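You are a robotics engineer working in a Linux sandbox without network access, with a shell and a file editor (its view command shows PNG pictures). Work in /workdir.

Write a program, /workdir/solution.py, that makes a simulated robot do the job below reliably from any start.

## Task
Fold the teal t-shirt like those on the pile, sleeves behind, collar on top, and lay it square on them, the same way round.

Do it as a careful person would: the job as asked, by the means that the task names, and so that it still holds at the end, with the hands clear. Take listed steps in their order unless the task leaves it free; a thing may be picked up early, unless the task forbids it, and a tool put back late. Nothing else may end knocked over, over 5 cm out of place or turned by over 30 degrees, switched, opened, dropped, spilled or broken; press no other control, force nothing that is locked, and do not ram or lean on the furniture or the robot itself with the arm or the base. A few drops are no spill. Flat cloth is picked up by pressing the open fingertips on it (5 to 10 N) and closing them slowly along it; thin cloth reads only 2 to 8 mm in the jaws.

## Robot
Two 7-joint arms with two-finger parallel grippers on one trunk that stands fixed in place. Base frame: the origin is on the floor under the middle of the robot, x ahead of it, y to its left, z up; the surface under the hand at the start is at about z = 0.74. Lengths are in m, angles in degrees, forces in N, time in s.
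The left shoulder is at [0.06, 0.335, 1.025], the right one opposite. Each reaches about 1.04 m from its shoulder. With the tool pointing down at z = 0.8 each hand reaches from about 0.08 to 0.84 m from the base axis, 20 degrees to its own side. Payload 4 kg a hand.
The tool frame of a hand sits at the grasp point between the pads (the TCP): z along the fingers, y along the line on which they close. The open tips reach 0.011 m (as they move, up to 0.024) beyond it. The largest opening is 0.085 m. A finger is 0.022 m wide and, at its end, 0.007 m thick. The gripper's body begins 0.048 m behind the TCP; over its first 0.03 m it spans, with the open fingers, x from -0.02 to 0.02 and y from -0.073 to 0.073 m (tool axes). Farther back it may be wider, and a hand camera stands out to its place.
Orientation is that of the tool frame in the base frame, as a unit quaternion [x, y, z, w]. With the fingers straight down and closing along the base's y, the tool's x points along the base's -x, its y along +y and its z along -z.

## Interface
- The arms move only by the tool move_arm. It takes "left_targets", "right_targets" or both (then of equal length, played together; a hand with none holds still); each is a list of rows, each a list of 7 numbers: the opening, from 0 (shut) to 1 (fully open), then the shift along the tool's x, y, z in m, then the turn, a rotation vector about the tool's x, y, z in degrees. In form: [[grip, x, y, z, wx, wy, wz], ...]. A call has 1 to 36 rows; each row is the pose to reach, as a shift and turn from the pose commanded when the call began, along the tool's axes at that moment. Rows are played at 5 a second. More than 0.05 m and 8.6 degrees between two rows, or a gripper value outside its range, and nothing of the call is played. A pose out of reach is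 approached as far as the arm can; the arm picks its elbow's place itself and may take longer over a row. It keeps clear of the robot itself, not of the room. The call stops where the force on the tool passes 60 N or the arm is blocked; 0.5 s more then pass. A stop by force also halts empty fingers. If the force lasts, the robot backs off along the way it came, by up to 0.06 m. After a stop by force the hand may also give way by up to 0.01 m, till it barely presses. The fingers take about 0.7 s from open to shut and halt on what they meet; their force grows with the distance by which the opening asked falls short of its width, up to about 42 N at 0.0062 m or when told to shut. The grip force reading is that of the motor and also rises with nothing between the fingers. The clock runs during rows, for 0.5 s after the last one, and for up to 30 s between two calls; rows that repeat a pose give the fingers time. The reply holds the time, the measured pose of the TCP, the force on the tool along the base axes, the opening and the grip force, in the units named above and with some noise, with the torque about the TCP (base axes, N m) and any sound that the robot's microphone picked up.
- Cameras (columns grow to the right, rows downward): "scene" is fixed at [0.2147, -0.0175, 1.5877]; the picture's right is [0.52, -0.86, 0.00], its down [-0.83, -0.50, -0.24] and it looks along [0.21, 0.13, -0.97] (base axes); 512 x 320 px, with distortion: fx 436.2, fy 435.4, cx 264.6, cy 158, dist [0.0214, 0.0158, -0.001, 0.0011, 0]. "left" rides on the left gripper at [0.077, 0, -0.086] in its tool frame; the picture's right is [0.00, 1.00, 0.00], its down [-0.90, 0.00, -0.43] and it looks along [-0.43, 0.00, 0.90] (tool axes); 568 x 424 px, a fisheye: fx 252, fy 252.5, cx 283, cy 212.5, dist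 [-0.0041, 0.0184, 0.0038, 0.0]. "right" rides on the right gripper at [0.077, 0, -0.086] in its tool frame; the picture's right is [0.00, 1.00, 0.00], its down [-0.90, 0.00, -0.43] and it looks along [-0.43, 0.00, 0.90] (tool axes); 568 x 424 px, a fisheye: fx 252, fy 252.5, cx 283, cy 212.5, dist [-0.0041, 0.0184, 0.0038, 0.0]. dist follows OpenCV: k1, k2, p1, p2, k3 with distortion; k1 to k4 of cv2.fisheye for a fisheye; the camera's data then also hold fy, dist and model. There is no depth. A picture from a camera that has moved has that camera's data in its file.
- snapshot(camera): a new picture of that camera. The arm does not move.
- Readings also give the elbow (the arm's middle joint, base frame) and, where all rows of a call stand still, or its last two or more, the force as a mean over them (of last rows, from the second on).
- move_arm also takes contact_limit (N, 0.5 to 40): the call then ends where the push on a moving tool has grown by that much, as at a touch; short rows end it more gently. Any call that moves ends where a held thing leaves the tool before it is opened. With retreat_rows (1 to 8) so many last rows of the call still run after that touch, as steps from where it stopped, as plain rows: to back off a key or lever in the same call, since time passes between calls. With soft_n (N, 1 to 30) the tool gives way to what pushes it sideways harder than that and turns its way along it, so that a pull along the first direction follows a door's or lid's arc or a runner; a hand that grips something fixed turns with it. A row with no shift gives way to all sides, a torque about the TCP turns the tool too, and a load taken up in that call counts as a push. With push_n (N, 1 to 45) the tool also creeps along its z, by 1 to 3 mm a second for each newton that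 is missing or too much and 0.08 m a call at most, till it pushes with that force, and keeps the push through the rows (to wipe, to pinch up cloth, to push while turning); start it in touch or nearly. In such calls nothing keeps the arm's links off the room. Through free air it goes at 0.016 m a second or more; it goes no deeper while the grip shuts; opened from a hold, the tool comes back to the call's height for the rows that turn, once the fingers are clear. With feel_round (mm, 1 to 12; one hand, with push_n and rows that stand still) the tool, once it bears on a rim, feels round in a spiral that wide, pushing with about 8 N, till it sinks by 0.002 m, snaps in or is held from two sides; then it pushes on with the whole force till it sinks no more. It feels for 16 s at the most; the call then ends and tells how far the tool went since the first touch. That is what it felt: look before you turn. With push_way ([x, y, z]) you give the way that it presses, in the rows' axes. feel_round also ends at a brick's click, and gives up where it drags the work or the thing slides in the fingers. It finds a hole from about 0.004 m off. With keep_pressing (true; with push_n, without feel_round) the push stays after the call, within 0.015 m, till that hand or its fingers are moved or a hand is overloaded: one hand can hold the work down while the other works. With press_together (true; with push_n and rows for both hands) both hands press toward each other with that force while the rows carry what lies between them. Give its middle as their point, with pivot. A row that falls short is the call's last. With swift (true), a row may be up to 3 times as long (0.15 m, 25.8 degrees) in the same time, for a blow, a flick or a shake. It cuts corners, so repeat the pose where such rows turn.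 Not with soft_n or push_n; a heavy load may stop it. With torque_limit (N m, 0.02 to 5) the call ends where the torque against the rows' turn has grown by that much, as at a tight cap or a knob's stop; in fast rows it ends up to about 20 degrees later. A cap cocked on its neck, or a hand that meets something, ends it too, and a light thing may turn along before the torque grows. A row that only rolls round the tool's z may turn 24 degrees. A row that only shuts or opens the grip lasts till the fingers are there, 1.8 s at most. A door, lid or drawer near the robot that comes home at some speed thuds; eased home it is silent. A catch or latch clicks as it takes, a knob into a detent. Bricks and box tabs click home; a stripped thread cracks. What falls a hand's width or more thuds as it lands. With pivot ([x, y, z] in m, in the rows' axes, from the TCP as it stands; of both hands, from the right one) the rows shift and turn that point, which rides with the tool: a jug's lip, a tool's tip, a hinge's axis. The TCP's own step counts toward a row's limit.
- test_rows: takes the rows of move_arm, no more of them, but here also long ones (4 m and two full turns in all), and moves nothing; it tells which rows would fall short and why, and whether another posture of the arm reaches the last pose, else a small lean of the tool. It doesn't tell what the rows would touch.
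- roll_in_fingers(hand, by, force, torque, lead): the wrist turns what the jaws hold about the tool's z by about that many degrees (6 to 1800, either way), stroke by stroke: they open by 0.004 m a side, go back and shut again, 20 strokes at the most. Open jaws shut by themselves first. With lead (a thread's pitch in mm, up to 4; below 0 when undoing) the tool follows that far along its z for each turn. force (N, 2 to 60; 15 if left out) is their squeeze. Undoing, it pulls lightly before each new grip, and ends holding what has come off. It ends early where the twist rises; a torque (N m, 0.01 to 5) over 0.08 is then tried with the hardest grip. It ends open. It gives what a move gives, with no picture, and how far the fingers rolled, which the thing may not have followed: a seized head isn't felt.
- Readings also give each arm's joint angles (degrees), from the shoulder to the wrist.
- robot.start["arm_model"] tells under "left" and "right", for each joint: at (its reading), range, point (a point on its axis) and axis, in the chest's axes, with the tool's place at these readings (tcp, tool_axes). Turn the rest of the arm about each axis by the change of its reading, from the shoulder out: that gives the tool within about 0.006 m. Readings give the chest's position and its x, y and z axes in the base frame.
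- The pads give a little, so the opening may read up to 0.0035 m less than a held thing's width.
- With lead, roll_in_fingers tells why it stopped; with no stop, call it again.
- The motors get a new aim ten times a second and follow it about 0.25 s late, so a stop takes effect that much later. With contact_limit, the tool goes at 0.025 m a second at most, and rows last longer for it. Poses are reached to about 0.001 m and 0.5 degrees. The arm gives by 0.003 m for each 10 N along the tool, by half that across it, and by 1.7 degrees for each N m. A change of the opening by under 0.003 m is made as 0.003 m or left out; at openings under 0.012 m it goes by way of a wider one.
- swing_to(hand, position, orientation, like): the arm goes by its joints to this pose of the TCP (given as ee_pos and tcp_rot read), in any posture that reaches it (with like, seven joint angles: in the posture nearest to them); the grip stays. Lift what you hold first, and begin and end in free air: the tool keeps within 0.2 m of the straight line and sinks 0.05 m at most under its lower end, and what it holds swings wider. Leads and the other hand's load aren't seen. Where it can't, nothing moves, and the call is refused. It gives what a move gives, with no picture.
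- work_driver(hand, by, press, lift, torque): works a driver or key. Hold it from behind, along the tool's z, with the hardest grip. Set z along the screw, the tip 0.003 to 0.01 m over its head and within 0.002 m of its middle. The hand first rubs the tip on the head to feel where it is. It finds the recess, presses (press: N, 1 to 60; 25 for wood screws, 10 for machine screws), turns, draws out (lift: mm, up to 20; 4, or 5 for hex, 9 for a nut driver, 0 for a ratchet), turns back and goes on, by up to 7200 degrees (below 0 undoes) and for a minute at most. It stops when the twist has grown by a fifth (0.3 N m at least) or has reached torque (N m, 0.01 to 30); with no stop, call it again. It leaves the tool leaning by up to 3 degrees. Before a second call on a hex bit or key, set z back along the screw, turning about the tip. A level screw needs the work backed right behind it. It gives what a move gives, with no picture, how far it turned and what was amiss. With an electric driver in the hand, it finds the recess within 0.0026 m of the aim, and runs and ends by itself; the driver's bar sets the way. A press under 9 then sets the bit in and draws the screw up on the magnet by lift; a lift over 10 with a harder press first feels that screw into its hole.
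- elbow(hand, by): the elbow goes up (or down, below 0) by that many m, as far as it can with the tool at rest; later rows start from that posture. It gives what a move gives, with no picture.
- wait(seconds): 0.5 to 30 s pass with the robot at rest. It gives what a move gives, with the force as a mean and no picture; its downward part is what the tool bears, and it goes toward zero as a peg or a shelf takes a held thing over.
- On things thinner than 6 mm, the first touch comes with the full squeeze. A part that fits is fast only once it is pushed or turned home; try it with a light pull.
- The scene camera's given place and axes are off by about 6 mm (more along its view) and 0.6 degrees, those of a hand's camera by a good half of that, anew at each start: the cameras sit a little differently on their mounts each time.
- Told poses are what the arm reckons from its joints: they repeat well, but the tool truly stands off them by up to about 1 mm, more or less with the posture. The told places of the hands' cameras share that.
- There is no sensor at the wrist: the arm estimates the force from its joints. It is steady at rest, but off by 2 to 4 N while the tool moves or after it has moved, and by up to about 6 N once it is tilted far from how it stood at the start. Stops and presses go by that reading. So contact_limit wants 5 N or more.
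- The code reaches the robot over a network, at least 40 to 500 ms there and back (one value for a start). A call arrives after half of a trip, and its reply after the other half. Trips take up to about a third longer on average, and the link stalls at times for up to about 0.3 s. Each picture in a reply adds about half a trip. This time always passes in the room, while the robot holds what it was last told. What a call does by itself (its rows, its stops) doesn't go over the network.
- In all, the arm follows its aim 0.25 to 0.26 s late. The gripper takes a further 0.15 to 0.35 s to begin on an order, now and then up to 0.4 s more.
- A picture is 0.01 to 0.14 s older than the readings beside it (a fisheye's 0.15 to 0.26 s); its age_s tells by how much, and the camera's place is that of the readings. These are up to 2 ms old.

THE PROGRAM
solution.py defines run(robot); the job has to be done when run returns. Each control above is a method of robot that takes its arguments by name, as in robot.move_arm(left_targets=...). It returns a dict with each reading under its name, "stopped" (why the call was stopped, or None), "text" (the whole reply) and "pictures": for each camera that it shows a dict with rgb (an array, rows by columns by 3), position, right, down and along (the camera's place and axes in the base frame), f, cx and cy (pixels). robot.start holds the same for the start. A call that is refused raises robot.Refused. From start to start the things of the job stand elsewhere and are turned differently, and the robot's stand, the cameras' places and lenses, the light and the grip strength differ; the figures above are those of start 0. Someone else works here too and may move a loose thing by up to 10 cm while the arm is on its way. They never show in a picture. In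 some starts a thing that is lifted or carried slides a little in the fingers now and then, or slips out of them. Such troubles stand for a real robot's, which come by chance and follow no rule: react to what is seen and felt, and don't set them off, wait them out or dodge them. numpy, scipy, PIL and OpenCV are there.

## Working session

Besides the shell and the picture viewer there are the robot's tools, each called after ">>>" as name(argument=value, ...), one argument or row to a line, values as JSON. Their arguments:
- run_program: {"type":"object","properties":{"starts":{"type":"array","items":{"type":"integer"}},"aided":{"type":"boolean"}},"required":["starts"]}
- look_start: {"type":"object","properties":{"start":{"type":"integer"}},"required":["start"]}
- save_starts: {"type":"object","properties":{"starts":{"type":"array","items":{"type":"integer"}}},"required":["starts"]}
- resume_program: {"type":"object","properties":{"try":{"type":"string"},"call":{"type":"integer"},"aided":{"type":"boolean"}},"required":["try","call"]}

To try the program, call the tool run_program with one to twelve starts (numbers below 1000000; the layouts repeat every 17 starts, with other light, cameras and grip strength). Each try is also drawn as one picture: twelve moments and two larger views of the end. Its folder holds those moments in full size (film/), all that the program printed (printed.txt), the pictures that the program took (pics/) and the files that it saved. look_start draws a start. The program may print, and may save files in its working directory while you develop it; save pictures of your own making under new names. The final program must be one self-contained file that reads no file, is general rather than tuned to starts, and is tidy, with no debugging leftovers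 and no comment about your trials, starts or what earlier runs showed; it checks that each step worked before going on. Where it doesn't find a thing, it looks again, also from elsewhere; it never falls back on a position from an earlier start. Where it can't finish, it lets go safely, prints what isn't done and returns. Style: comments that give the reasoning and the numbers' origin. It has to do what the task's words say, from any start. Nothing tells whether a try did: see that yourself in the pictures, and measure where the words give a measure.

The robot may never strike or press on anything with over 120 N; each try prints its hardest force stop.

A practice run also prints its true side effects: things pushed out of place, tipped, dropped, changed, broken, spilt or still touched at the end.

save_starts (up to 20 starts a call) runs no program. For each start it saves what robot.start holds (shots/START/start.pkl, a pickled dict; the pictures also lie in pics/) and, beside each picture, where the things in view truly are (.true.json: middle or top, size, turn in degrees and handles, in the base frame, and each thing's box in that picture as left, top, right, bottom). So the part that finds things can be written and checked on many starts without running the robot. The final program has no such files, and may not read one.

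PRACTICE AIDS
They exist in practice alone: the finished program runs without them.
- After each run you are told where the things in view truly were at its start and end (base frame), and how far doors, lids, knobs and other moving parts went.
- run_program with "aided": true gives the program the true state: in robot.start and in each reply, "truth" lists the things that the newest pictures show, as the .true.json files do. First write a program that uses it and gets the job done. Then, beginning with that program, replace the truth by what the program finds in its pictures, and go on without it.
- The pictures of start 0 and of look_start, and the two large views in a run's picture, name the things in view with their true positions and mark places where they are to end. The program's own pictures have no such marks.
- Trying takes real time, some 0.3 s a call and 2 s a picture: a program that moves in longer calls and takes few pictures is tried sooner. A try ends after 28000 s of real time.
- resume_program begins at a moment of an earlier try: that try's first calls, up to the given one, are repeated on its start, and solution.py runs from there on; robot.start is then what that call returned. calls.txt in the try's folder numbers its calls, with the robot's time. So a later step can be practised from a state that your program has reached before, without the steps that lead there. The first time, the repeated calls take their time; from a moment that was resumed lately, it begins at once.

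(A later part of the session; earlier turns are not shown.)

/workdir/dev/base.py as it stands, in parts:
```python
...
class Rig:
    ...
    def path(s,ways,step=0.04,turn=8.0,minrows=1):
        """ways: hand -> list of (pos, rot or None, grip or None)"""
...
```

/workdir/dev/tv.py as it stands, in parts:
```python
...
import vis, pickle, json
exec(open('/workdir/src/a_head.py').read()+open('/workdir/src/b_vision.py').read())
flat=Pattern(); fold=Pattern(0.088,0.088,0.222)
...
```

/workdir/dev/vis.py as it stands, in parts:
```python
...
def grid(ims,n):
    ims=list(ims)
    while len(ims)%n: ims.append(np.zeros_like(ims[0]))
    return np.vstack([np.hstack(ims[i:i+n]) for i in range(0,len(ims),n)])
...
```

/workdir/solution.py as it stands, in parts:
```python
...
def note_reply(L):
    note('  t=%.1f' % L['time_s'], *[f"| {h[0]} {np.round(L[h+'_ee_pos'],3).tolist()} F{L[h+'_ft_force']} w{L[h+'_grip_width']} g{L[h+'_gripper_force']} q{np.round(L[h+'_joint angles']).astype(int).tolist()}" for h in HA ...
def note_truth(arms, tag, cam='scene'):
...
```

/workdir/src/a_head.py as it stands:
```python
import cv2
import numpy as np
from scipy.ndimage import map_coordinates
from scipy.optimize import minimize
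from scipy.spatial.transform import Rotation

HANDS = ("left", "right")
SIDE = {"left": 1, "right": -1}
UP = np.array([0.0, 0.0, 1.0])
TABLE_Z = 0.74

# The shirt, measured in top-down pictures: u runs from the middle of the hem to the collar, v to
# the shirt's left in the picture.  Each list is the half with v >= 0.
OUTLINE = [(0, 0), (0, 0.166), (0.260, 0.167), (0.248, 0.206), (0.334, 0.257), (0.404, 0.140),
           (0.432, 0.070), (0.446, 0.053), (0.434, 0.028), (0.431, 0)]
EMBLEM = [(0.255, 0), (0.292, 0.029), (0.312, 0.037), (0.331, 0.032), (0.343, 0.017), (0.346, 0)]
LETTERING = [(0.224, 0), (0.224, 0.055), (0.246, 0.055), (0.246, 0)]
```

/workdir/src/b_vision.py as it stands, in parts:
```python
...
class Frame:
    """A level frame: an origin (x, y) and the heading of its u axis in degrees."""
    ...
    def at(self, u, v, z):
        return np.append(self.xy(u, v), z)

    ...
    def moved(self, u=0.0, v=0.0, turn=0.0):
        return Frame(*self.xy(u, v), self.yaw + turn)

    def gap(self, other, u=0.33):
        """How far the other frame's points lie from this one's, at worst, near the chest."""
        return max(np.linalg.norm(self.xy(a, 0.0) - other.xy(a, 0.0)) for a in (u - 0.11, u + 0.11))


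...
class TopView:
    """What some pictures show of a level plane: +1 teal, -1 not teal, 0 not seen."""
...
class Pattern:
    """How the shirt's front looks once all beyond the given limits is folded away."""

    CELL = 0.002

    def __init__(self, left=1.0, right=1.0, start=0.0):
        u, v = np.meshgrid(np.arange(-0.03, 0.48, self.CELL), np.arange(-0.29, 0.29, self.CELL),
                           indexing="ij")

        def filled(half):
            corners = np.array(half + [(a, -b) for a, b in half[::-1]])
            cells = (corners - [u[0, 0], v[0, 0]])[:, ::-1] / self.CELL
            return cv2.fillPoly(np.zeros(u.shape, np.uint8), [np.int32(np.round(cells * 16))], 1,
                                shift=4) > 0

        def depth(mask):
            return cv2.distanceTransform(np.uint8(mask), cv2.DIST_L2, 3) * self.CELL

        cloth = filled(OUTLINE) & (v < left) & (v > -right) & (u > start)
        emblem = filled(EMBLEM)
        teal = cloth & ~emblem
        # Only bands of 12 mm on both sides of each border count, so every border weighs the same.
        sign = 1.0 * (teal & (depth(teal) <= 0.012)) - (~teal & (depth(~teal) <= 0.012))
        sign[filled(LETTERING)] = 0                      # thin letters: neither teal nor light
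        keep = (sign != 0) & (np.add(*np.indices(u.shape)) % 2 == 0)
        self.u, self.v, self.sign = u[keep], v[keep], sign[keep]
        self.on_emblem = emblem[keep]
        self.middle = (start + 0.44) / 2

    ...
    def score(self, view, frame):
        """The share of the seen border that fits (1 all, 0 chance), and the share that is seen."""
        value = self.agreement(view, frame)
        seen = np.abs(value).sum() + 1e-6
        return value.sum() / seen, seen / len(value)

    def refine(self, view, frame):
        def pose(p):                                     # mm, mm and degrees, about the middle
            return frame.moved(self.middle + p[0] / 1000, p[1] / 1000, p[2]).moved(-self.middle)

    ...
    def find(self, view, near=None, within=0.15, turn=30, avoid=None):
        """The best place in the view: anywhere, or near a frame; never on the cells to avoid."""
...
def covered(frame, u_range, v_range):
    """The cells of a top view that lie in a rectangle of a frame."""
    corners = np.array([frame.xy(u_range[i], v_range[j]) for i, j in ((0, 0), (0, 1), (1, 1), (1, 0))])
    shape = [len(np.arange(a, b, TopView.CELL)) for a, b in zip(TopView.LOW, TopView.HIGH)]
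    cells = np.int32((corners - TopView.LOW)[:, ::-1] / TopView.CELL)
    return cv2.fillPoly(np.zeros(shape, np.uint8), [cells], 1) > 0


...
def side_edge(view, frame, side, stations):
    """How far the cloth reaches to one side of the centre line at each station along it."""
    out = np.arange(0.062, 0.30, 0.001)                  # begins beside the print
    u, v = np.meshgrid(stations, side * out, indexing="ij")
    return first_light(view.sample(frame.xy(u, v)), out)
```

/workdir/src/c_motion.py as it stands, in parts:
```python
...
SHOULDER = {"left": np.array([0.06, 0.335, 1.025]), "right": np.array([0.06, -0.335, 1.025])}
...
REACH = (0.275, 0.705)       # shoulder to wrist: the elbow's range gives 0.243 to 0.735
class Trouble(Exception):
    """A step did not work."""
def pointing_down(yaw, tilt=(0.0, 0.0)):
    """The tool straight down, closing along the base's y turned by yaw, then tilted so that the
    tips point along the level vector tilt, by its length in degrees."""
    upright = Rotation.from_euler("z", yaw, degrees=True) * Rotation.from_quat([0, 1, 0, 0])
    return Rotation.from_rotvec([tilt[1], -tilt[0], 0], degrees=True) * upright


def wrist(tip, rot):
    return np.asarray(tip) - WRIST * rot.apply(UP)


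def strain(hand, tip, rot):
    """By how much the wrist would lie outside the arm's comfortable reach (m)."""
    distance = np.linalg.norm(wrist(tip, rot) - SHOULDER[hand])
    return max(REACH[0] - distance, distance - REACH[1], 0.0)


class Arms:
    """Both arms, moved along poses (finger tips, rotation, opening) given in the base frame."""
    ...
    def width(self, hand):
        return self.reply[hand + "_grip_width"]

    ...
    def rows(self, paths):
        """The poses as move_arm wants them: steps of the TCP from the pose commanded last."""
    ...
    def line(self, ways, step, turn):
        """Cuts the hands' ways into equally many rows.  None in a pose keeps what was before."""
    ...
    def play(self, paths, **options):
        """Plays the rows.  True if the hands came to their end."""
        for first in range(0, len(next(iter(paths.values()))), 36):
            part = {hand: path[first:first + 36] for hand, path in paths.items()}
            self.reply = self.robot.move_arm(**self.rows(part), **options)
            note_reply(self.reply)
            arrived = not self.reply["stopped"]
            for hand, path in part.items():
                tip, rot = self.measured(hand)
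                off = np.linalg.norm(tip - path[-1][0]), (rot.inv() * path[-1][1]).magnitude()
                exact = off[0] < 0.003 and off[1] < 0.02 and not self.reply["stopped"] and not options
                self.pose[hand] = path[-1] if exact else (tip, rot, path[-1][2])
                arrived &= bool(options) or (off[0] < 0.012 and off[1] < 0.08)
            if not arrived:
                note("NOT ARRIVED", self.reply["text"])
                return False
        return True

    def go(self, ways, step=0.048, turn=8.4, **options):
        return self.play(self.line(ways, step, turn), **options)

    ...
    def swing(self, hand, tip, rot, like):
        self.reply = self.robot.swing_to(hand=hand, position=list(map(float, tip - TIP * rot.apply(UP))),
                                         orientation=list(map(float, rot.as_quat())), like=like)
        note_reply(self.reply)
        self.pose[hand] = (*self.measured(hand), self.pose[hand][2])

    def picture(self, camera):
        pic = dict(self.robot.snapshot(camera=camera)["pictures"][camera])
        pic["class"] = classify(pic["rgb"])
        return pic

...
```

View /tmp/a.png

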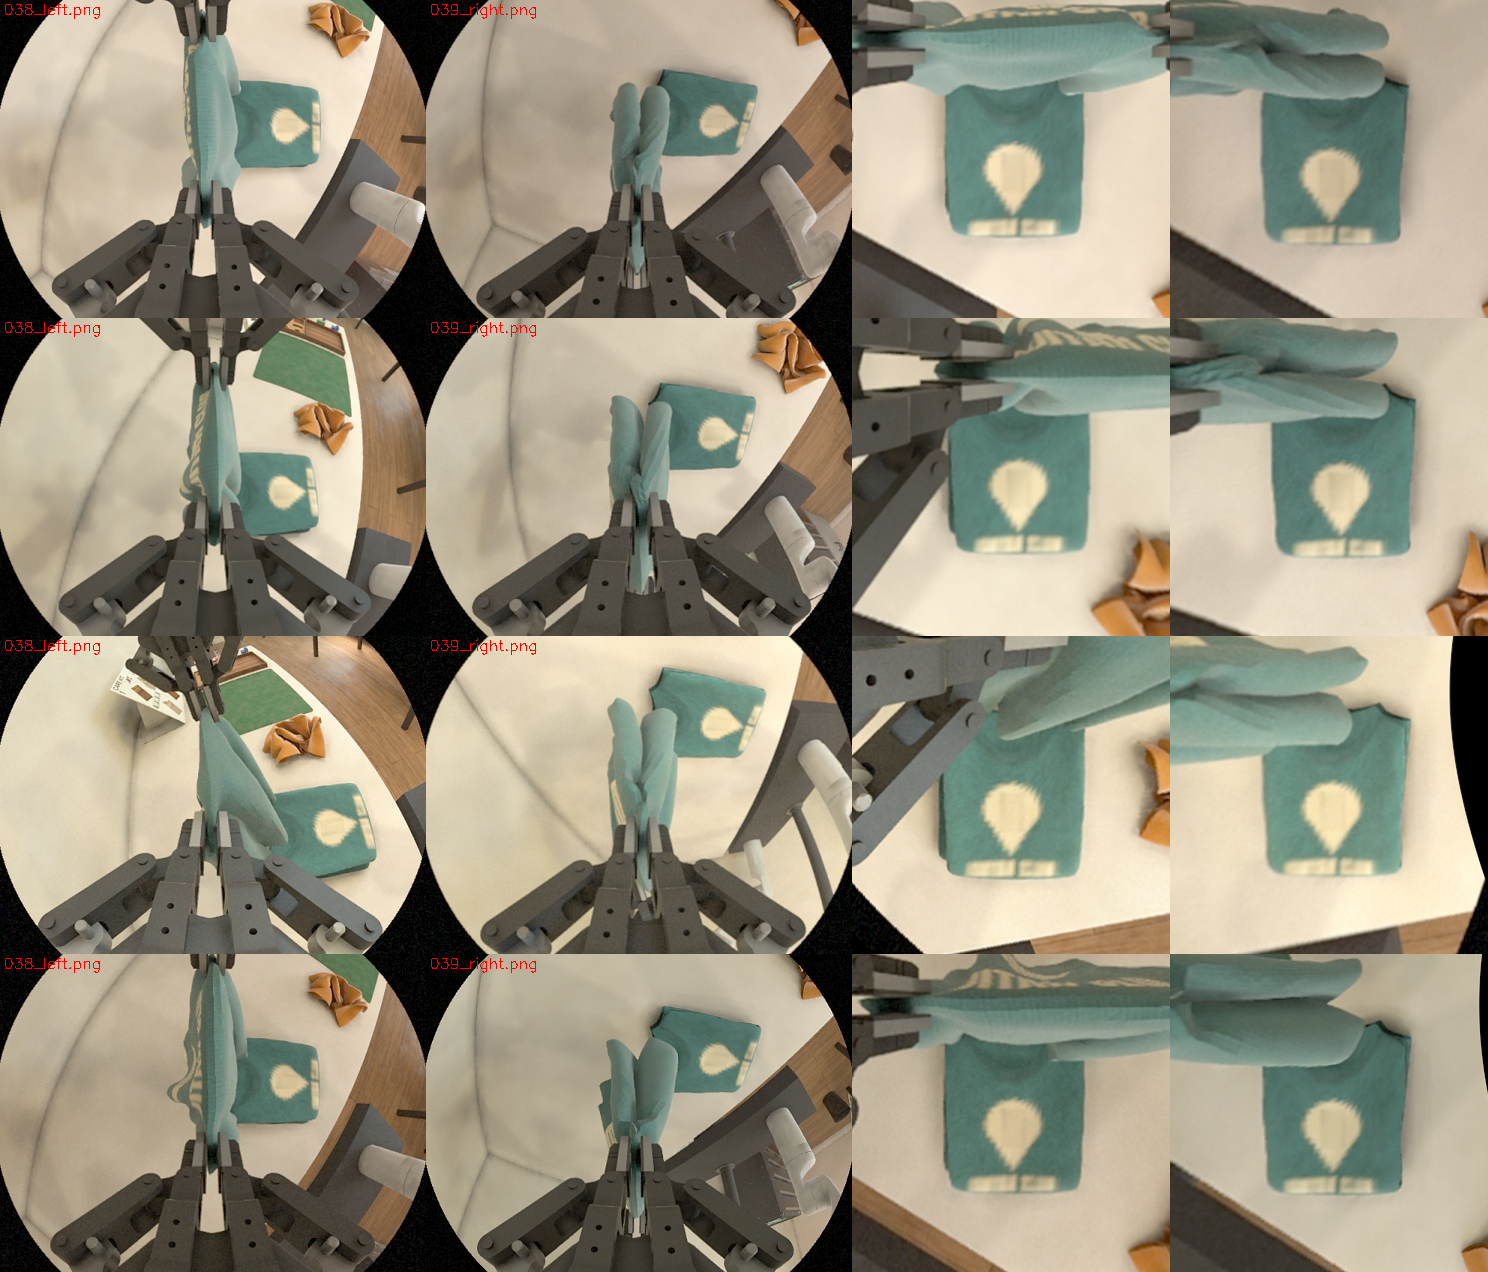

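```bash
cd /workdir; mkdir -p old; cp -r src old/src_006
python3 - <<'EOF'
import re
p='src/b_vision.py'; s=open(p).read()
s=s.replace('''    """How the shirt's front looks once all beyond the given limits is folded away."""
''','''    """How the shirt's front looks once all beyond left and right and all before start is folded
    away.  What lies past hidden is not looked at."""
''')
s=s.replace("def __init__(self, left=1.0, right=1.0, start=0.0):","def __init__(self, left=1.0, right=1.0, start=0.0, hidden=1.0):")
s=s.replace("keep = (sign != 0) & (np.add(*np.indices(u.shape)) % 2 == 0)","keep = (sign != 0) & (u < hidden) & (np.add(*np.indices(u.shape)) % 2 == 0)")
s=s.replace("        self.on_emblem = emblem[keep]\n","")
open(p,'w').write(s)
p='src/c_motion.py'; s=open(p).read()
s=s.replace('''        """Plays the rows.  True if the hands came to their end."""''','''        """Plays the rows; it is trouble if the hands do not come to their end."""''')
s=s.replace("            note_reply(self.reply)\n            arrived","            note_reply(self.reply)  # dev\n            arrived")
s=s.replace('''                note("NOT ARRIVED", self.reply["text"])
                return False
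        return True
''','''                note("NOT ARRIVED", self.reply["text"])  # dev
                raise Trouble(self.reply["stopped"] or "a pose was out of reach")
''')
s=s.replace("        return self.play(self.line(ways, step, turn), **options)","        self.play(self.line(ways, step, turn), **options)")
s=s.replace("        note_reply(self.reply)\n        self.pose","        note_reply(self.reply)  # dev\n        self.pose")
open(p,'w').write(s)
EOF
cat > src/d_job.py <<'EOF'


# ---------------------------------------------------------------------------------- the job

HALF_WIDTH = 0.088           # the shirts on the pile are 0.176 wide
PILE_FOLD = 0.222            # their cross fold, from the hem, as their print shows
MIDDLE = 0.332               # the middle of a folded shirt, from the hem
CROSS_FOLD = 0.212           # where to pinch for it: the turn of the fold takes up 10 mm
RIDGE_ENDS = (0.02, 0.407)   # a finger's width inside the hem and inside the shoulder seam
GRIP_SPAN = 0.058
CARRY_LEAN = 27
PINCH_LEAN = 12
CROSS_OPEN = 0.6
RELEASE = "pat"
DRAG_COST = 150
# Both wrists in the middle of their last joint's range, cameras on the far side, elbows out.
POSTURE = {"left": [-10, 35, -25, 60, 12, 95, -20], "right": [15, 35, -25, 60, 12, 95, -30]}


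class Job:
    def __init__(self, robot):
        self.arms = Arms(robot)
        self.shirt = self.pile = self.pile_top = None
        self.reach = {1: 1.0, -1: 1.0}                   # how far the cloth reaches to each side
        self.folded = Pattern(HALF_WIDTH, HALF_WIDTH, PILE_FOLD)

    # ------------------------------------------------------------------------------ finding

    def lookout(self, hand, over):
        """From 0.49 m up, a camera sees the whole shirt past its own fingers."""
        return (np.array([over[0] + 0.02, over[1] + 0.15 * SIDE[hand], TABLE_Z + 0.36]),
                pointing_down(180, (4, 0)), 1.0)

    def get_ready(self):
        for hand in HANDS:
            self.arms.swing(hand, *self.lookout(hand, (0.49, 0.03))[:2], POSTURE[hand])

    def look(self, over):
        arms = self.arms
        arms.go({hand: [(np.append(arms.pose[hand][0][:2], max(arms.pose[hand][0][2], 0.86)), None, None),
                        self.lookout(hand, over)] for hand in HANDS})
        return arms.pictures()

    def find_shirt(self):
        pattern = Pattern(self.reach[1], self.reach[-1])
        avoid = None if self.pile is None else covered(self.pile, (0.2, 0.46), (-0.11, 0.11))
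        for over in ((0.49, 0.03), (0.49, 0.15), (0.55, -0.08), (0.42, 0.03)):
            pictures = self.look(over)
            view = TopView(pictures, TABLE_Z + 0.003 + 0.0025 * sum(r < 1 for r in self.reach.values()))
            frame = pattern.find(view, self.shirt, 0.2, 40, avoid)
            fit, seen = pattern.score(view, frame)
            note("shirt", over, frame.origin, frame.yaw, fit, seen)  # dev
            if fit > 0.55 and seen > 0.5:
                self.shirt = frame
                return view
        raise Trouble("the shirt cannot be made out")

    def shirt_still_there(self):
        pattern = Pattern(self.reach[1], self.reach[-1])
        view = TopView(self.arms.pictures(), TABLE_Z + 0.003 + 0.0025 * sum(r < 1 for r in self.reach.values()))
        frame = pattern.refine(view, self.shirt)
        fit, seen = pattern.score(view, frame)
        note("HOVER", frame.gap(self.shirt), frame.origin - self.shirt.origin, frame.yaw - self.shirt.yaw, fit, seen, pattern.score(view, self.shirt))  # dev
        return fit > 0.3 and frame.gap(self.shirt) < 0.025

    def find_pile(self):
        arms = self.arms
        avoid = covered(self.shirt, (0.1, 0.45), (-0.15, 0.15))
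        first = arms.picture("right")
        rough = self.folded.find(TopView([first], TABLE_Z + 0.04), avoid=avoid)
        x, y = rough.xy(MIDDLE, 0.0)
        rot = arms.pose["right"][1]
        arms.go({"right": [(np.array([x - 0.02, y - 0.03, TABLE_Z + 0.30]), rot, 1.0), (None, None, None)]})
        second = arms.picture("right")
        z = TABLE_Z + 0.04
        for _ in range(2):
            frames = [self.folded.refine(TopView([pic], z), rough) for pic in (first, second)]
            spots = [frame.xy(MIDDLE, 0.0) for frame in frames]
            slopes = [(pic["position"][:2] - spot) / (pic["position"][2] - z) for pic, spot in zip((first, second), spots)]
            z += (spots[1] - spots[0]) @ (slopes[0] - slopes[1]) / np.sum((slopes[0] - slopes[1]) ** 2)
            note("  pile z", z, spots, [f.yaw for f in frames])  # dev
        view = TopView([second], z)
        self.pile, self.pile_top = self.folded.refine(view, frames[1]), z + 0.003
        note("pile", self.pile.xy(MIDDLE, 0.0), self.pile.yaw, self.pile_top, self.folded.score(view, self.pile))  # dev
        self.pile_top = 0.782  # dev

    # ------------------------------------------------------------------------------ pinching

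    def over_cloth(self, grips, opening, z):
        """The poses in which the lowest corner of each open finger pair is at height z."""
        return {hand: (np.append(xy, z + 0.011 * abs(rot.apply([1, 0, 0])[2])
                                 + (opening * 0.0425 + 0.004) * abs(rot.apply([0, 1, 0])[2])), rot, opening)
                for hand, (xy, rot) in grips.items()}

    def pinch(self, grips, opening, force, z):
        arms = self.arms
        arms.go({hand: [self.over_cloth(grips, opening, z + up)[hand] for up in (0.08, 0.035, 0.035)] for hand in grips})
        if not self.shirt_still_there():
            return False
        arms.go({hand: [pose] for hand, pose in self.over_cloth(grips, opening, z + 0.003).items()})
        closing = [opening] * 4 + list(np.linspace(opening, 0.17, 5)[1:]) + [0.0, 0.0]
        arms.play({hand: [(*arms.pose[hand][:2], g) for g in closing] for hand in grips}, push_n=force)
        note("PINCH", [(arms.width(h), arms.reply[h + "_gripper_force"]) for h in HANDS])  # dev
        return True

    # ------------------------------------------------------------------------------ the sides

    def plan_tuck(self, shirt, side, lift, drag=0.0):
        steps = [(0, 0), (0.01, 0.03), (lift - 0.01, lift - 0.016), (lift - 0.025, lift - 0.048),
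                 (0.03, 0.037), (-0.01, 0.012), (-0.01 - drag, 0.012)]
        ways = [[shirt.at(u + taut * (up > 0), side * (HALF_WIDTH - 0.001 - inward), TABLE_Z + up)
                 for inward, up in steps] for u, taut in zip(RIDGE_ENDS, (-0.004, 0.004))]
        plans = []
        for near, far in (HANDS, HANDS[::-1]):
            plan, cost = {}, 0.0
            for hand, way in zip((near, far), ways):
                leans = [(abs(lean), pointing_down(shirt.yaw + 180, lean * shirt.u)) for lean in range(-20, 46, 2)]
                price, rot = min(((lean + 3000 * max(strain(hand, tip, rot) for tip in way), rot)
                                  for lean, rot in leans), key=lambda choice: choice[0])
                plan[hand] = [(tip, rot, 0.0) for tip in way]
                cost += price
            room = 1.0
            for a, b in zip(plan[near], plan[far]):
                p, q = (wrist(*pose[:2])[:2] - SHOULDER[far][:2] for pose in (a, b))
                room = min(room, SIDE[near] * (q[0] * p[1] - q[1] * p[0]) / np.linalg.norm(q))
            plans.append((cost + 400 * max(0.2 - room, 0) + 3000 * max(0.12 - room, 0), plan))
        return sorted(plans, key=lambda choice: choice[0])

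    def tuck(self, side):
        arms = self.arms
        first = self.reach[-side] == 1.0
        lift = 0.19 if first else 0.172
        for _ in range(3):
            drag = 0.0
            if first:
                drag = min(np.arange(0, 0.2, 0.02), key=lambda d: (
                    DRAG_COST * d + self.plan_tuck(self.shirt, side, lift, d)[0][0]
                    + self.plan_tuck(self.shirt.moved(0, side * d), -side, 0.172)[0][0]))
            for cost, plan in self.plan_tuck(self.shirt, side, lift, drag):
                fault = arms.fault({hand: [(way[0][0] + 0.08 * UP, *way[0][1:])] + way for hand, way in plan.items()})
                note("plan", side, list(plan), round(cost), "drag", drag, [round(np.degrees(np.arccos(-w[0][1].apply(UP)[2]))) for w in plan.values()], fault)  # dev
                if not fault:
                    break
            else:
                raise Trouble("the fold line is out of reach")
            grips = {hand: (way[0][0][:2], way[0][1]) for hand, way in plan.items()}
            if not self.pinch(grips, 0.42, 7, TABLE_Z + 0.002):
                self.find_shirt()
                continue
            arms.go({hand: way[1:3] for hand, way in plan.items()}, step=0.03)
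            arms.go({hand: way[3:] for hand, way in plan.items()}, step=0.025)
            note("LAID", [arms.width(h) for h in HANDS])  # dev
            arms.go({hand: [(None, None, 0.35), (arms.pose[hand][0] + 0.06 * UP, None, None)] for hand in HANDS}, step=0.02)
            self.reach[side] = HALF_WIDTH
            self.shirt = self.shirt.moved(0, side * drag)
            view = self.find_shirt()
            stations = np.array([0.02, 0.11, 0.21, 0.31, 0.40])
            note("EDGES", side_edge(view, self.shirt, 1, stations), side_edge(view, self.shirt, -1, stations))  # dev
            return view
        raise Trouble("the shirt's side could not be pinched")

    # ------------------------------------------------------------------------------ the stack

    def across(self, frame, hand, lean, back=0.0):
        return (Rotation.from_rotvec(-back * np.append(frame.v, 0), degrees=True)
                * pointing_down(frame.yaw + 90, -SIDE[hand] * lean * frame.v))

    def holding(self, frame, u, z):
        poses = {}
        for hand in HANDS:
            choices = []
            for lean in range(CARRY_LEAN, 66, 3):
                v = GRIP_SPAN + 0.001 - 0.01 * (np.sin(np.radians(lean)) - np.sin(np.radians(PINCH_LEAN)))
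                tip = frame.at(u, SIDE[hand] * v, z)
                for back in range(-30, 41, 3):
                    rot = self.across(frame, hand, lean, back)
                    choices.append((lean + 3 * abs(back) + 3000 * strain(hand, tip, rot), (tip, rot, 0.0), lean, back))
            best = min(choices, key=lambda choice: choice[0])
            poses[hand] = best[1]
            note("   lean", hand, best[2:])  # dev
        return poses

    def through(self, *stops, **pace):
        self.arms.go({hand: [stop[hand] for stop in stops] for hand in HANDS}, **pace)

    def stack(self, view):
        arms = self.arms
        for _ in range(3):
            left, right = (side_edge(view, self.shirt, side, np.array([CROSS_FOLD]))[0] for side in (1, -1))
            strip = self.shirt.moved(CROSS_FOLD, (left - right) / 2)
            self.through({hand: (strip.at(0, 0.14 * SIDE[hand], 0.95), self.across(strip, hand, PINCH_LEAN), CROSS_OPEN) for hand in HANDS})
            grips = {hand: (strip.xy(0.0, SIDE[hand] * GRIP_SPAN), self.across(strip, hand, PINCH_LEAN)) for hand in HANDS}
            if self.pinch(grips, CROSS_OPEN, 8, TABLE_Z + 0.006):
                break
            view = self.find_shirt()
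        else:
            raise Trouble("the strip could not be pinched")
        self.through({hand: (arms.pose[hand][0] + 0.03 * UP, None, 0.0) for hand in HANDS},
                     self.holding(strip, 0.1, TABLE_Z + 0.19), self.holding(strip, 0.1, self.pile_top + 0.238), step=0.03)
        note("UP", [arms.width(h) for h in HANDS])  # dev
        top = self.pile_top
        pattern = Pattern(HALF_WIDTH, HALF_WIDTH, PILE_FOLD, hidden=0.38)
        for _ in range(3):
            target = self.pile.moved(MIDDLE)
            self.through(self.holding(target, 0.135, top + 0.238), step=0.03, turn=6)
            note("OVER", [arms.width(h) for h in HANDS])  # dev
            view = TopView(arms.pictures(), top - 0.003)
            seen = pattern.find(view, self.pile, 0.15, 30)
            note("pile again", seen.xy(MIDDLE, 0.0), seen.yaw, seen.gap(self.pile), pattern.score(view, seen), pattern.score(view, self.pile))  # dev
            if seen.gap(self.pile) < 0.015:
                break
            self.pile = seen
        self.through(*(self.holding(target, u, top + up) for u, up in ((0.125, 0.208), (0.03, 0.128), (-0.06, 0.048), (-0.095, 0.015))), step=0.02)
        note("DOWN", [arms.width(h) for h in HANDS])  # dev
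        ahead = np.append(target.u, 0)
        steps = {"pat": [(0, 0, 0.22), (-0.002, 0.035, 0.22), (0.012, 0.035, 0), (0.012, 0.01, 0), (-0.012, 0.004, 0), (-0.012, 0, 0), (-0.012, 0.06, 0)],
                 "sweep": [(0, 0, 0.22), (-0.008, 0.004, 0.4), (-0.04, 0.008, 0.4), (-0.04, 0.06, 0.4)]}[RELEASE]
        arms.go({hand: [(arms.pose[hand][0] + u * ahead + up * UP, None, g) for u, up, g in steps] for hand in HANDS}, step=0.01)

    def do(self):
        self.get_ready()
        self.find_shirt()
        self.find_pile()
        side = -1 if self.shirt.xy(0.22, 0.0)[1] > 0 else 1
        self.tuck(side)
        view = self.tuck(-side)
        self.stack(view)
        inspect(self.arms, self.pile, self.pile_top)  # dev


def run(robot):
    vary(robot, globals())  # dev
    try:
        Job(robot).do()
    except (Trouble, robot.Refused) as trouble:
        print("Not done:", str(trouble)[:200])
EOF
cat > dev/hooks.py <<'EOF'

_LOG = open('log.txt', 'w')
np.set_printoptions(precision=4, suppress=True, linewidth=200, legacy='1.25')
def note(*a):
    print(*[round(x, 4) if isinstance(x, float) else tuple(round(float(y), 3) for y in x) if isinstance(x, tuple) else x for x in a], file=_LOG); _LOG.flush()
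def note_reply(L):
    note('  t=%.1f' % L['time_s'], *[f"| {h[0]} {np.round(L[h+'_ee_pos'],3).tolist()} F{L[h+'_ft_force']} w{L[h+'_grip_width']} g{L[h+'_gripper_force']} q{np.round(L[h+'_joint angles']).astype(int).tolist()}" for h in HANDS], L['stopped'] or '', *[l for l in L['text'].split('\n') if 'sound' in l or 'short' in l or 'left the' in l or 'slip' in l or 'leant' in l])
def inspect(arms, pile, top):
    c = pile.xy(0.332, 0.0)
    rr = pointing_down(pile.yaw + 90, -20 * pile.v)
    cam = np.append(c, top + 0.33)
    rl = pointing_down(pile.yaw + 90, -75 * pile.v)
    up = {h: (arms.pose[h][0] + 0.06 * UP + 0.03 * SIDE[h] * np.append(pile.v, 0), None, None) for h in HANDS}
    try:
        arms.go({'left': [up['left'], (pile.at(0.30, 0.2, 0.88), pointing_down(pile.yaw + 90, -40 * pile.v), 1.0), (pile.at(0.29, 0.16, 0.795), rl, 1.0)],
             'right': [up['right'], (cam - rr.apply([0.077, 0, -0.11]), rr, 1.0), (None, None, None)]})
    except Trouble: pass
    arms.picture('right'); arms.picture('left')
def vary(robot, G):
    seed = int(abs(float(np.sum(robot.start['pictures']['scene']['rgb'][::7, ::7].astype(float)))))
    rng = np.random.default_rng(seed); got = {}
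    for names, values in VARY.items():
        v = values[rng.integers(len(values))]
        got.update(zip(names.split(), v if isinstance(v, tuple) else (v,)))
    G.update(got); note('VARY', got)
EOF
cat > dev/vary.py <<'EOF'
VARY = {'GRIP_SPAN PINCH_LEAN': [(0.058, 12), (0.066, 8)], 'CARRY_LEAN': [24, 33], 'CROSS_OPEN': [0.55, 0.68], 'RELEASE': ['pat', 'sweep']}
EOF
cat > build.sh <<'EOF'
#!/bin/bash
cd /workdir
if [ "$1" = final ]; then cat src/a_head.py src/b_vision.py src/c_motion.py src/d_job.py | grep -v '# dev$' > solution.py
else cat src/a_head.py dev/hooks.py dev/vary.py src/b_vision.py src/c_motion.py src/d_job.py > solution.py; fi
python3 -m py_compile solution.py && wc -l solution.py
EOF
chmod +x build.sh; ./build.sh; python3 -c "import numpy; print(numpy.__version__)"
cat > /tmp/t.py <<'EOF'
import os,sys,time,json; os.chdir('/tmp'); sys.path.insert(0,'/workdir')
from solution import *
J=Job.__new__(Job)
for k in range(17):
    t=json.load(open(f'/workdir/shots/{k}/pics/000_scene.true.json'))['things'][0]
    oc=np.array(t['own_corners']); o=(oc[0,:2]+oc[1,:2])/2; d=np.array(t['neck'][:2])-o
    f=Frame(*o,np.degrees(np.arctan2(d[1],d[0]))); side=-1 if f.xy(0.22,0.)[1]>0 else 1
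    t0=time.time()
    drag=min(np.arange(0,0.2,0.02),key=lambda d: 150*d+J.plan_tuck(f,side,0.19,d)[0][0]+J.plan_tuck(f.moved(0,side*d),-side,0.172)[0][0])
    a=J.plan_tuck(f,side,0.19,drag); b=J.plan_tuck(f.moved(0,side*drag),-side,0.172)
    ln=lambda p:[(h[0],round(np.degrees(np.arccos(-w[0][1].apply(UP)[2])))) for h,w in p.items()]
    print(k,o.round(2),round(f.yaw),side,drag,[round(x[0]) for x in a],ln(a[0][1]),[round(x[0]) for x in b],ln(b[0][1]),round(time.time()-t0,2))
EOF
python3 /tmp/t.py
```

```text
587 solution.py
2.3.5/tmp/t.py:11: RuntimeWarning: invalid value encountered in arccos
  ln=lambda p:[(h[0],round(np.degrees(np.arccos(-w[0][1].apply(UP)[2])))) for h,w in p.items()]
Traceback (most recent call last):
  File "/tmp/t.py", line 12, in <module>
    print(k,o.round(2),round(f.yaw),side,drag,[round(x[0]) for x in a],ln(a[0][1]),[round(x[0]) for x in b],ln(b[0][1]),round(time.time()-t0,2))
                                                                       ~~^^^^^^^^^
  File "/tmp/t.py", line 11, in <lambda>
    ln=lambda p:[(h[0],round(np.degrees(np.arccos(-w[0][1].apply(UP)[2])))) for h,w in p.items()]
                       ~~~~~^^^^^^^^^^^^^^^^^^^^^^^^^^^^^^^^^^^^^^^^^^^^^^
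ValueError: cannot convert float NaN to integer
```

```bash
cd /workdir; python3 - <<'EOF'
p='src/c_motion.py'; s=open(p).read()
s=s.replace('''    """By how much the wrist would lie outside the arm's comfortable reach (m)."""
    distance = np.linalg.norm(wrist(tip, rot) - SHOULDER[hand])
    return max(REACH[0] - distance, distance - REACH[1], 0.0)
''','''    """By how much the wrist would lie outside the arm's comfortable reach (m), for each rotation."""
    distance = np.linalg.norm(wrist(tip, rot) - SHOULDER[hand], axis=-1)
    return np.maximum(np.maximum(REACH[0] - distance, distance - REACH[1]), 0.0)
''')
s=s.replace('''    upright = Rotation.from_euler("z", yaw, degrees=True) * Rotation.from_quat([0, 1, 0, 0])
    return Rotation.from_rotvec([tilt[1], -tilt[0], 0], degrees=True) * upright
''','''    upright = Rotation.from_euler("z", yaw, degrees=True) * Rotation.from_quat([0, 1, 0, 0])
    return Rotation.from_rotvec(np.asarray(tilt) @ [[0, -1, 0], [1, 0, 0]], degrees=True) * upright
''')
open(p,'w').write(s)
p='src/d_job.py'; s=open(p).read()
s=s.replace('''        plans = []
        for near''','''        leans = np.arange(-20, 46, 2)
        rots = pointing_down(shirt.yaw + 180, np.outer(leans, shirt.u))
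        plans = []
        for near''')
s=s.replace('''                leans = [(abs(lean), pointing_down(shirt.yaw + 180, lean * shirt.u)) for lean in range(-20, 46, 2)]
                price, rot = min(((lean + 3000 * max(strain(hand, tip, rot) for tip in way), rot)
                                  for lean, rot in leans), key=lambda choice: choice[0])
                plan[hand] = [(tip, rot, 0.0) for tip in way]
                cost += price
''','''                prices = abs(leans) + 3000 * np.max([strain(hand, tip, rots) for tip in way], axis=0)
                plan[hand] = [(tip, rots[int(np.argmin(prices))], 0.0) for tip in way]
                cost += prices.min()
''')
s=s.replace("np.arccos(-w[0][1].apply(UP)[2])","np.arccos(min(1, -w[0][1].apply(UP)[2]))")
s=s.replace('''        return (Rotation.from_rotvec(-back * np.append(frame.v, 0), degrees=True)
                * pointing_down(frame.yaw + 90, -SIDE[hand] * lean * frame.v))''','''        return (Rotation.from_rotvec(np.multiply.outer(-back, np.append(frame.v, 0)), degrees=True)
                * pointing_down(frame.yaw + 90, np.multiply.outer(-SIDE[hand] * lean, frame.v)))''')
a=s.index("            choices = []\n"); b=s.index("        return poses")
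s=s[:a]+'''            lean, back = (grid.ravel() for grid in np.meshgrid(np.arange(CARRY_LEAN, 66, 3), np.arange(-30, 41, 3)))
            rots = self.across(frame, hand, lean, back)
            v = GRIP_SPAN + 0.001 - 0.01 * (np.sin(np.radians(lean)) - np.sin(np.radians(PINCH_LEAN)))
            tips = np.column_stack([frame.xy(u, SIDE[hand] * v), np.full(len(v), z)])
            best = int(np.argmin(lean + 3 * abs(back) + 3000 * strain(hand, tips, rots)))
            poses[hand] = (tips[best], rots[best], 0.0)
            note("   lean", hand, lean[best], back[best])  # dev
'''+s[b:]
open(p,'w').write(s)
EOF
./build.sh; sed -i 's/np.arccos(-w\[0\]\[1\].apply(UP)\[2\])/np.arccos(min(1,-w[0][1].apply(UP)[2]))/' /tmp/t.py; cat >> /tmp/t.py <<'EOF'
print(J.holding(Frame(0.5,-0.37,-15),0.135,1.02))
EOF
python3 /tmp/t.py; cat /tmp/log.txt
```

```text
584 solution.py
0 [ 0.26 -0.03] 5 1 0.0 [38, 87] [('r', 0), ('l', 18)] [25, 101] [('r', 0), ('l', 12)] 0.02
1 [0.29 0.14] 1 -1 0.02 [162, 229] [('l', 0), ('r', 44)] [80, 208] [('l', 0), ('r', 40)] 0.02
2 [0.28 0.08] -4 -1 0.02 [57, 162] [('l', 0), ('r', 30)] [37, 141] [('l', 0), ('r', 20)] 0.02
3 [0.27 0.04] -5 -1 0.0 [44, 104] [('l', 0), ('r', 22)] [31, 124] [('l', 0), ('r', 16)] 0.02
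4 [ 0.33 -0.06] 27 -1 0.0 [10, 430] [('r', 0), ('l', 10)] [14, 393] [('r', 0), ('l', 14)] 0.02
5 [0.25 0.02] 9 -1 0.0 [15, 102] [('r', 0), ('l', 0)] [19, 47] [('r', 0), ('l', 2)] 0.02
6 [ 0.27 -0.  ] -2 1 0.0 [38, 72] [('l', 0), ('r', 12)] [42, 42] [('l', 0), ('r', 14)] 0.02
7 [0.25 0.04] 1 -1 0.0 [33, 49] [('r', 0), ('l', 4)] [36, 37] [('l', 0), ('r', 16)] 0.02
8 [0.24 0.01] 9 -1 0.0 [11, 90] [('r', 0), ('l', 0)] [16, 42] [('r', 0), ('l', 2)] 0.02
9 [ 0.25 -0.01] 14 -1 0.0 [7, 173] [('r', 0), ('l', 2)] [11, 115] [('r', 0), ('l', 4)] 0.02
10 [0.24 0.06] 6 -1 0.0 [26, 54] [('r', 0), ('l', 0)] [27, 51] [('r', 0), ('l', 0)] 0.02
11 [ 0.3  -0.08] 22 -1 0.0 [12, 372] [('r', 0), ('l', 12)] [14, 329] [('r', 0), ('l', 14)] 0.02
12 [ 0.26 -0.04] 3 1 0.0 [46, 77] [('r', 0), ('l', 22)] [33, 100] [('r', 0), ('l', 16)] 0.02
13 [0.3  0.07] 7 -1 0.02 [64, 180] [('r', 0), ('l', 8)] [53, 110] [('r', 0), ('l', 12)] 0.02
14 [0.27 0.02] -3 -1 0.0 [45, 64] [('l', 0), ('r', 20)] [32, 88] [('l', 0), ('r', 14)] 0.02
15 [ 0.29 -0.07] 6 1 0.02 [56, 195] [('r', 0), ('l', 30)] [36, 176] [('r', 0), ('l', 20)] 0.02
16 [0.27 0.06] 1 -1 0.0 [58, 69] [('l', 0), ('r', 28)] [45, 90] [('l', 0), ('r', 22)] 0.02
{'left': (array([ 0.6446, -0.352 ,  1.02  ]), Rotation.from_matrix(array([[-0.5322, -0.8101,  0.246 ],
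                            [-0.662 ,  0.2171, -0.7174],
                            [ 0.5278, -0.5446, -0.6518]])), 0.0), 'right': (array([ 0.6158, -0.4596,  1.02  ]), Rotation.from_matrix(array([[-0.2306, -0.9659,  0.1175],
                            [-0.8606,  0.2588,  0.4385],
                            [-0.454 ,  0.    , -0.891 ]])), 0.0)}
   lean left 39 33
   lean right 27 0
```

```bash
cd /workdir; python3 - <<'EOF'
p='src/d_job.py'; s=open(p).read()
s=s.replace('''        steps = [(0, 0), (0.01, 0.03), (lift - 0.01, lift - 0.016), (lift - 0.025, lift - 0.048),
                 (0.03, 0.037), (-0.01, 0.012), (-0.01 - drag, 0.012)]
''','''        steps = [(0, 0), (0.01, 0.03), (lift - 0.01 - drag, lift - 0.016), (lift - 0.025 - drag, lift - 0.048),
                 (0.03 - drag, 0.037), (-0.01 - drag, 0.012)]
''')
s=s.replace('''    def tuck(self, side):
        arms = self.arms
        first = self.reach[-side] == 1.0
        lift = 0.19 if first else 0.172
        for _ in range(3):
            drag = 0.0
            if first:
                drag = min(np.arange(0, 0.2, 0.02), key=lambda d: (
                    DRAG_COST * d + self.plan_tuck(self.shirt, side, lift, d)[0][0]
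                    + self.plan_tuck(self.shirt.moved(0, side * d), -side, 0.172)[0][0]))
''','''    def next_side(self):
        if min(self.reach.values()) < 1:
            return max(self.reach, key=self.reach.get), 0.172, 0.0
        return min(((side, 0.19, drag) for side in (1, -1) for drag in np.arange(0, 0.19, 0.02)), key=lambda c: (
            DRAG_COST * c[2] + self.plan_tuck(self.shirt, *c)[0][0]
            + self.plan_tuck(self.shirt.moved(0, c[0] * c[2]), -c[0], 0.172)[0][0]))

    def tuck(self):
        arms = self.arms
        for _ in range(3):
            side, lift, drag = self.next_side()
''')
s=s.replace('''        side = -1 if self.shirt.xy(0.22, 0.0)[1] > 0 else 1
        self.tuck(side)
        view = self.tuck(-side)
''','''        self.tuck()
        view = self.tuck()
''')
s=s.replace("DRAG_COST = 150","DRAG_COST = 400")
open(p,'w').write(s)
EOF
./build.sh
cat > /tmp/t.py <<'EOF'
import os,sys,time,json; os.chdir('/tmp'); sys.path.insert(0,'/workdir')
from solution import *
J=Job.__new__(Job); J.reach={1:1.0,-1:1.0}
for k in range(17):
    t=json.load(open(f'/workdir/shots/{k}/pics/000_scene.true.json'))['things'][0]
    oc=np.array(t['own_corners']); o=(oc[0,:2]+oc[1,:2])/2; d=np.array(t['neck'][:2])-o
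    f=J.shirt=Frame(*o,np.degrees(np.arctan2(d[1],d[0])))
    t0=time.time(); side,lift,drag=J.next_side()
    a=J.plan_tuck(f,side,0.19,drag); b=J.plan_tuck(f.moved(0,side*drag),-side,0.172)
    ln=lambda p:[(h[0],round(np.degrees(np.arccos(min(1,-w[0][1].apply(UP)[2]))))) for h,w in p.items()]
    print(k,o.round(2),round(f.yaw),side,round(drag,2),[round(x[0]) for x in a],ln(a[0][1]),[round(x[0]) for x in b],ln(b[0][1]),round(time.time()-t0,2))
EOF
python3 /tmp/t.py
```

```text
584 solution.py
0 [ 0.26 -0.03] 5 -1 0.0 [28, 118] [('r', 0), ('l', 12)] [32, 57] [('r', 0), ('l', 14)] 0.03
1 [0.29 0.14] 1 -1 0.14 [47, 98] [('r', 0), ('l', 16)] [48, 53] [('l', 0), ('r', 18)] 0.03
2 [0.28 0.08] -4 1 0.0 [44, 181] [('l', 0), ('r', 24)] [48, 123] [('l', 0), ('r', 26)] 0.03
3 [0.27 0.04] -5 1 0.0 [33, 132] [('l', 0), ('r', 16)] [37, 73] [('l', 0), ('r', 18)] 0.03
4 [ 0.33 -0.06] 27 -1 0.0 [10, 430] [('r', 0), ('l', 10)] [14, 393] [('r', 0), ('l', 14)] 0.03
5 [0.25 0.02] 9 -1 0.0 [15, 102] [('r', 0), ('l', 0)] [19, 47] [('r', 0), ('l', 2)] 0.03
6 [ 0.27 -0.  ] -2 1 0.0 [38, 72] [('l', 0), ('r', 12)] [42, 42] [('l', 0), ('r', 14)] 0.03
7 [0.25 0.04] 1 1 0.0 [39, 42] [('l', 0), ('r', 16)] [29, 43] [('r', 0), ('l', 4)] 0.03
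8 [0.24 0.01] 9 -1 0.0 [11, 90] [('r', 0), ('l', 0)] [16, 42] [('r', 0), ('l', 2)] 0.03
9 [ 0.25 -0.01] 14 -1 0.0 [7, 173] [('r', 0), ('l', 2)] [11, 115] [('r', 0), ('l', 4)] 0.02
10 [0.24 0.06] 6 -1 0.0 [26, 54] [('r', 0), ('l', 0)] [27, 51] [('r', 0), ('l', 0)] 0.03
11 [ 0.3  -0.08] 22 -1 0.0 [12, 372] [('r', 0), ('l', 12)] [14, 329] [('r', 0), ('l', 14)] 0.03
12 [ 0.26 -0.04] 3 -1 0.0 [36, 108] [('r', 0), ('l', 16)] [39, 46] [('r', 0), ('l', 18)] 0.03
13 [0.3  0.07] 7 -1 0.02 [39, 156] [('r', 0), ('l', 8)] [53, 110] [('r', 0), ('l', 12)] 0.03
14 [0.27 0.02] -3 1 0.0 [35, 97] [('l', 0), ('r', 14)] [39, 41] [('l', 0), ('r', 16)] 0.03
15 [ 0.29 -0.07] 6 -1 0.0 [43, 215] [('r', 0), ('l', 24)] [48, 158] [('r', 0), ('l', 26)] 0.03
16 [0.27 0.06] 1 1 0.0 [48, 105] [('l', 0), ('r', 22)] [37, 51] [('r', 0), ('l', 4)] 0.03
```

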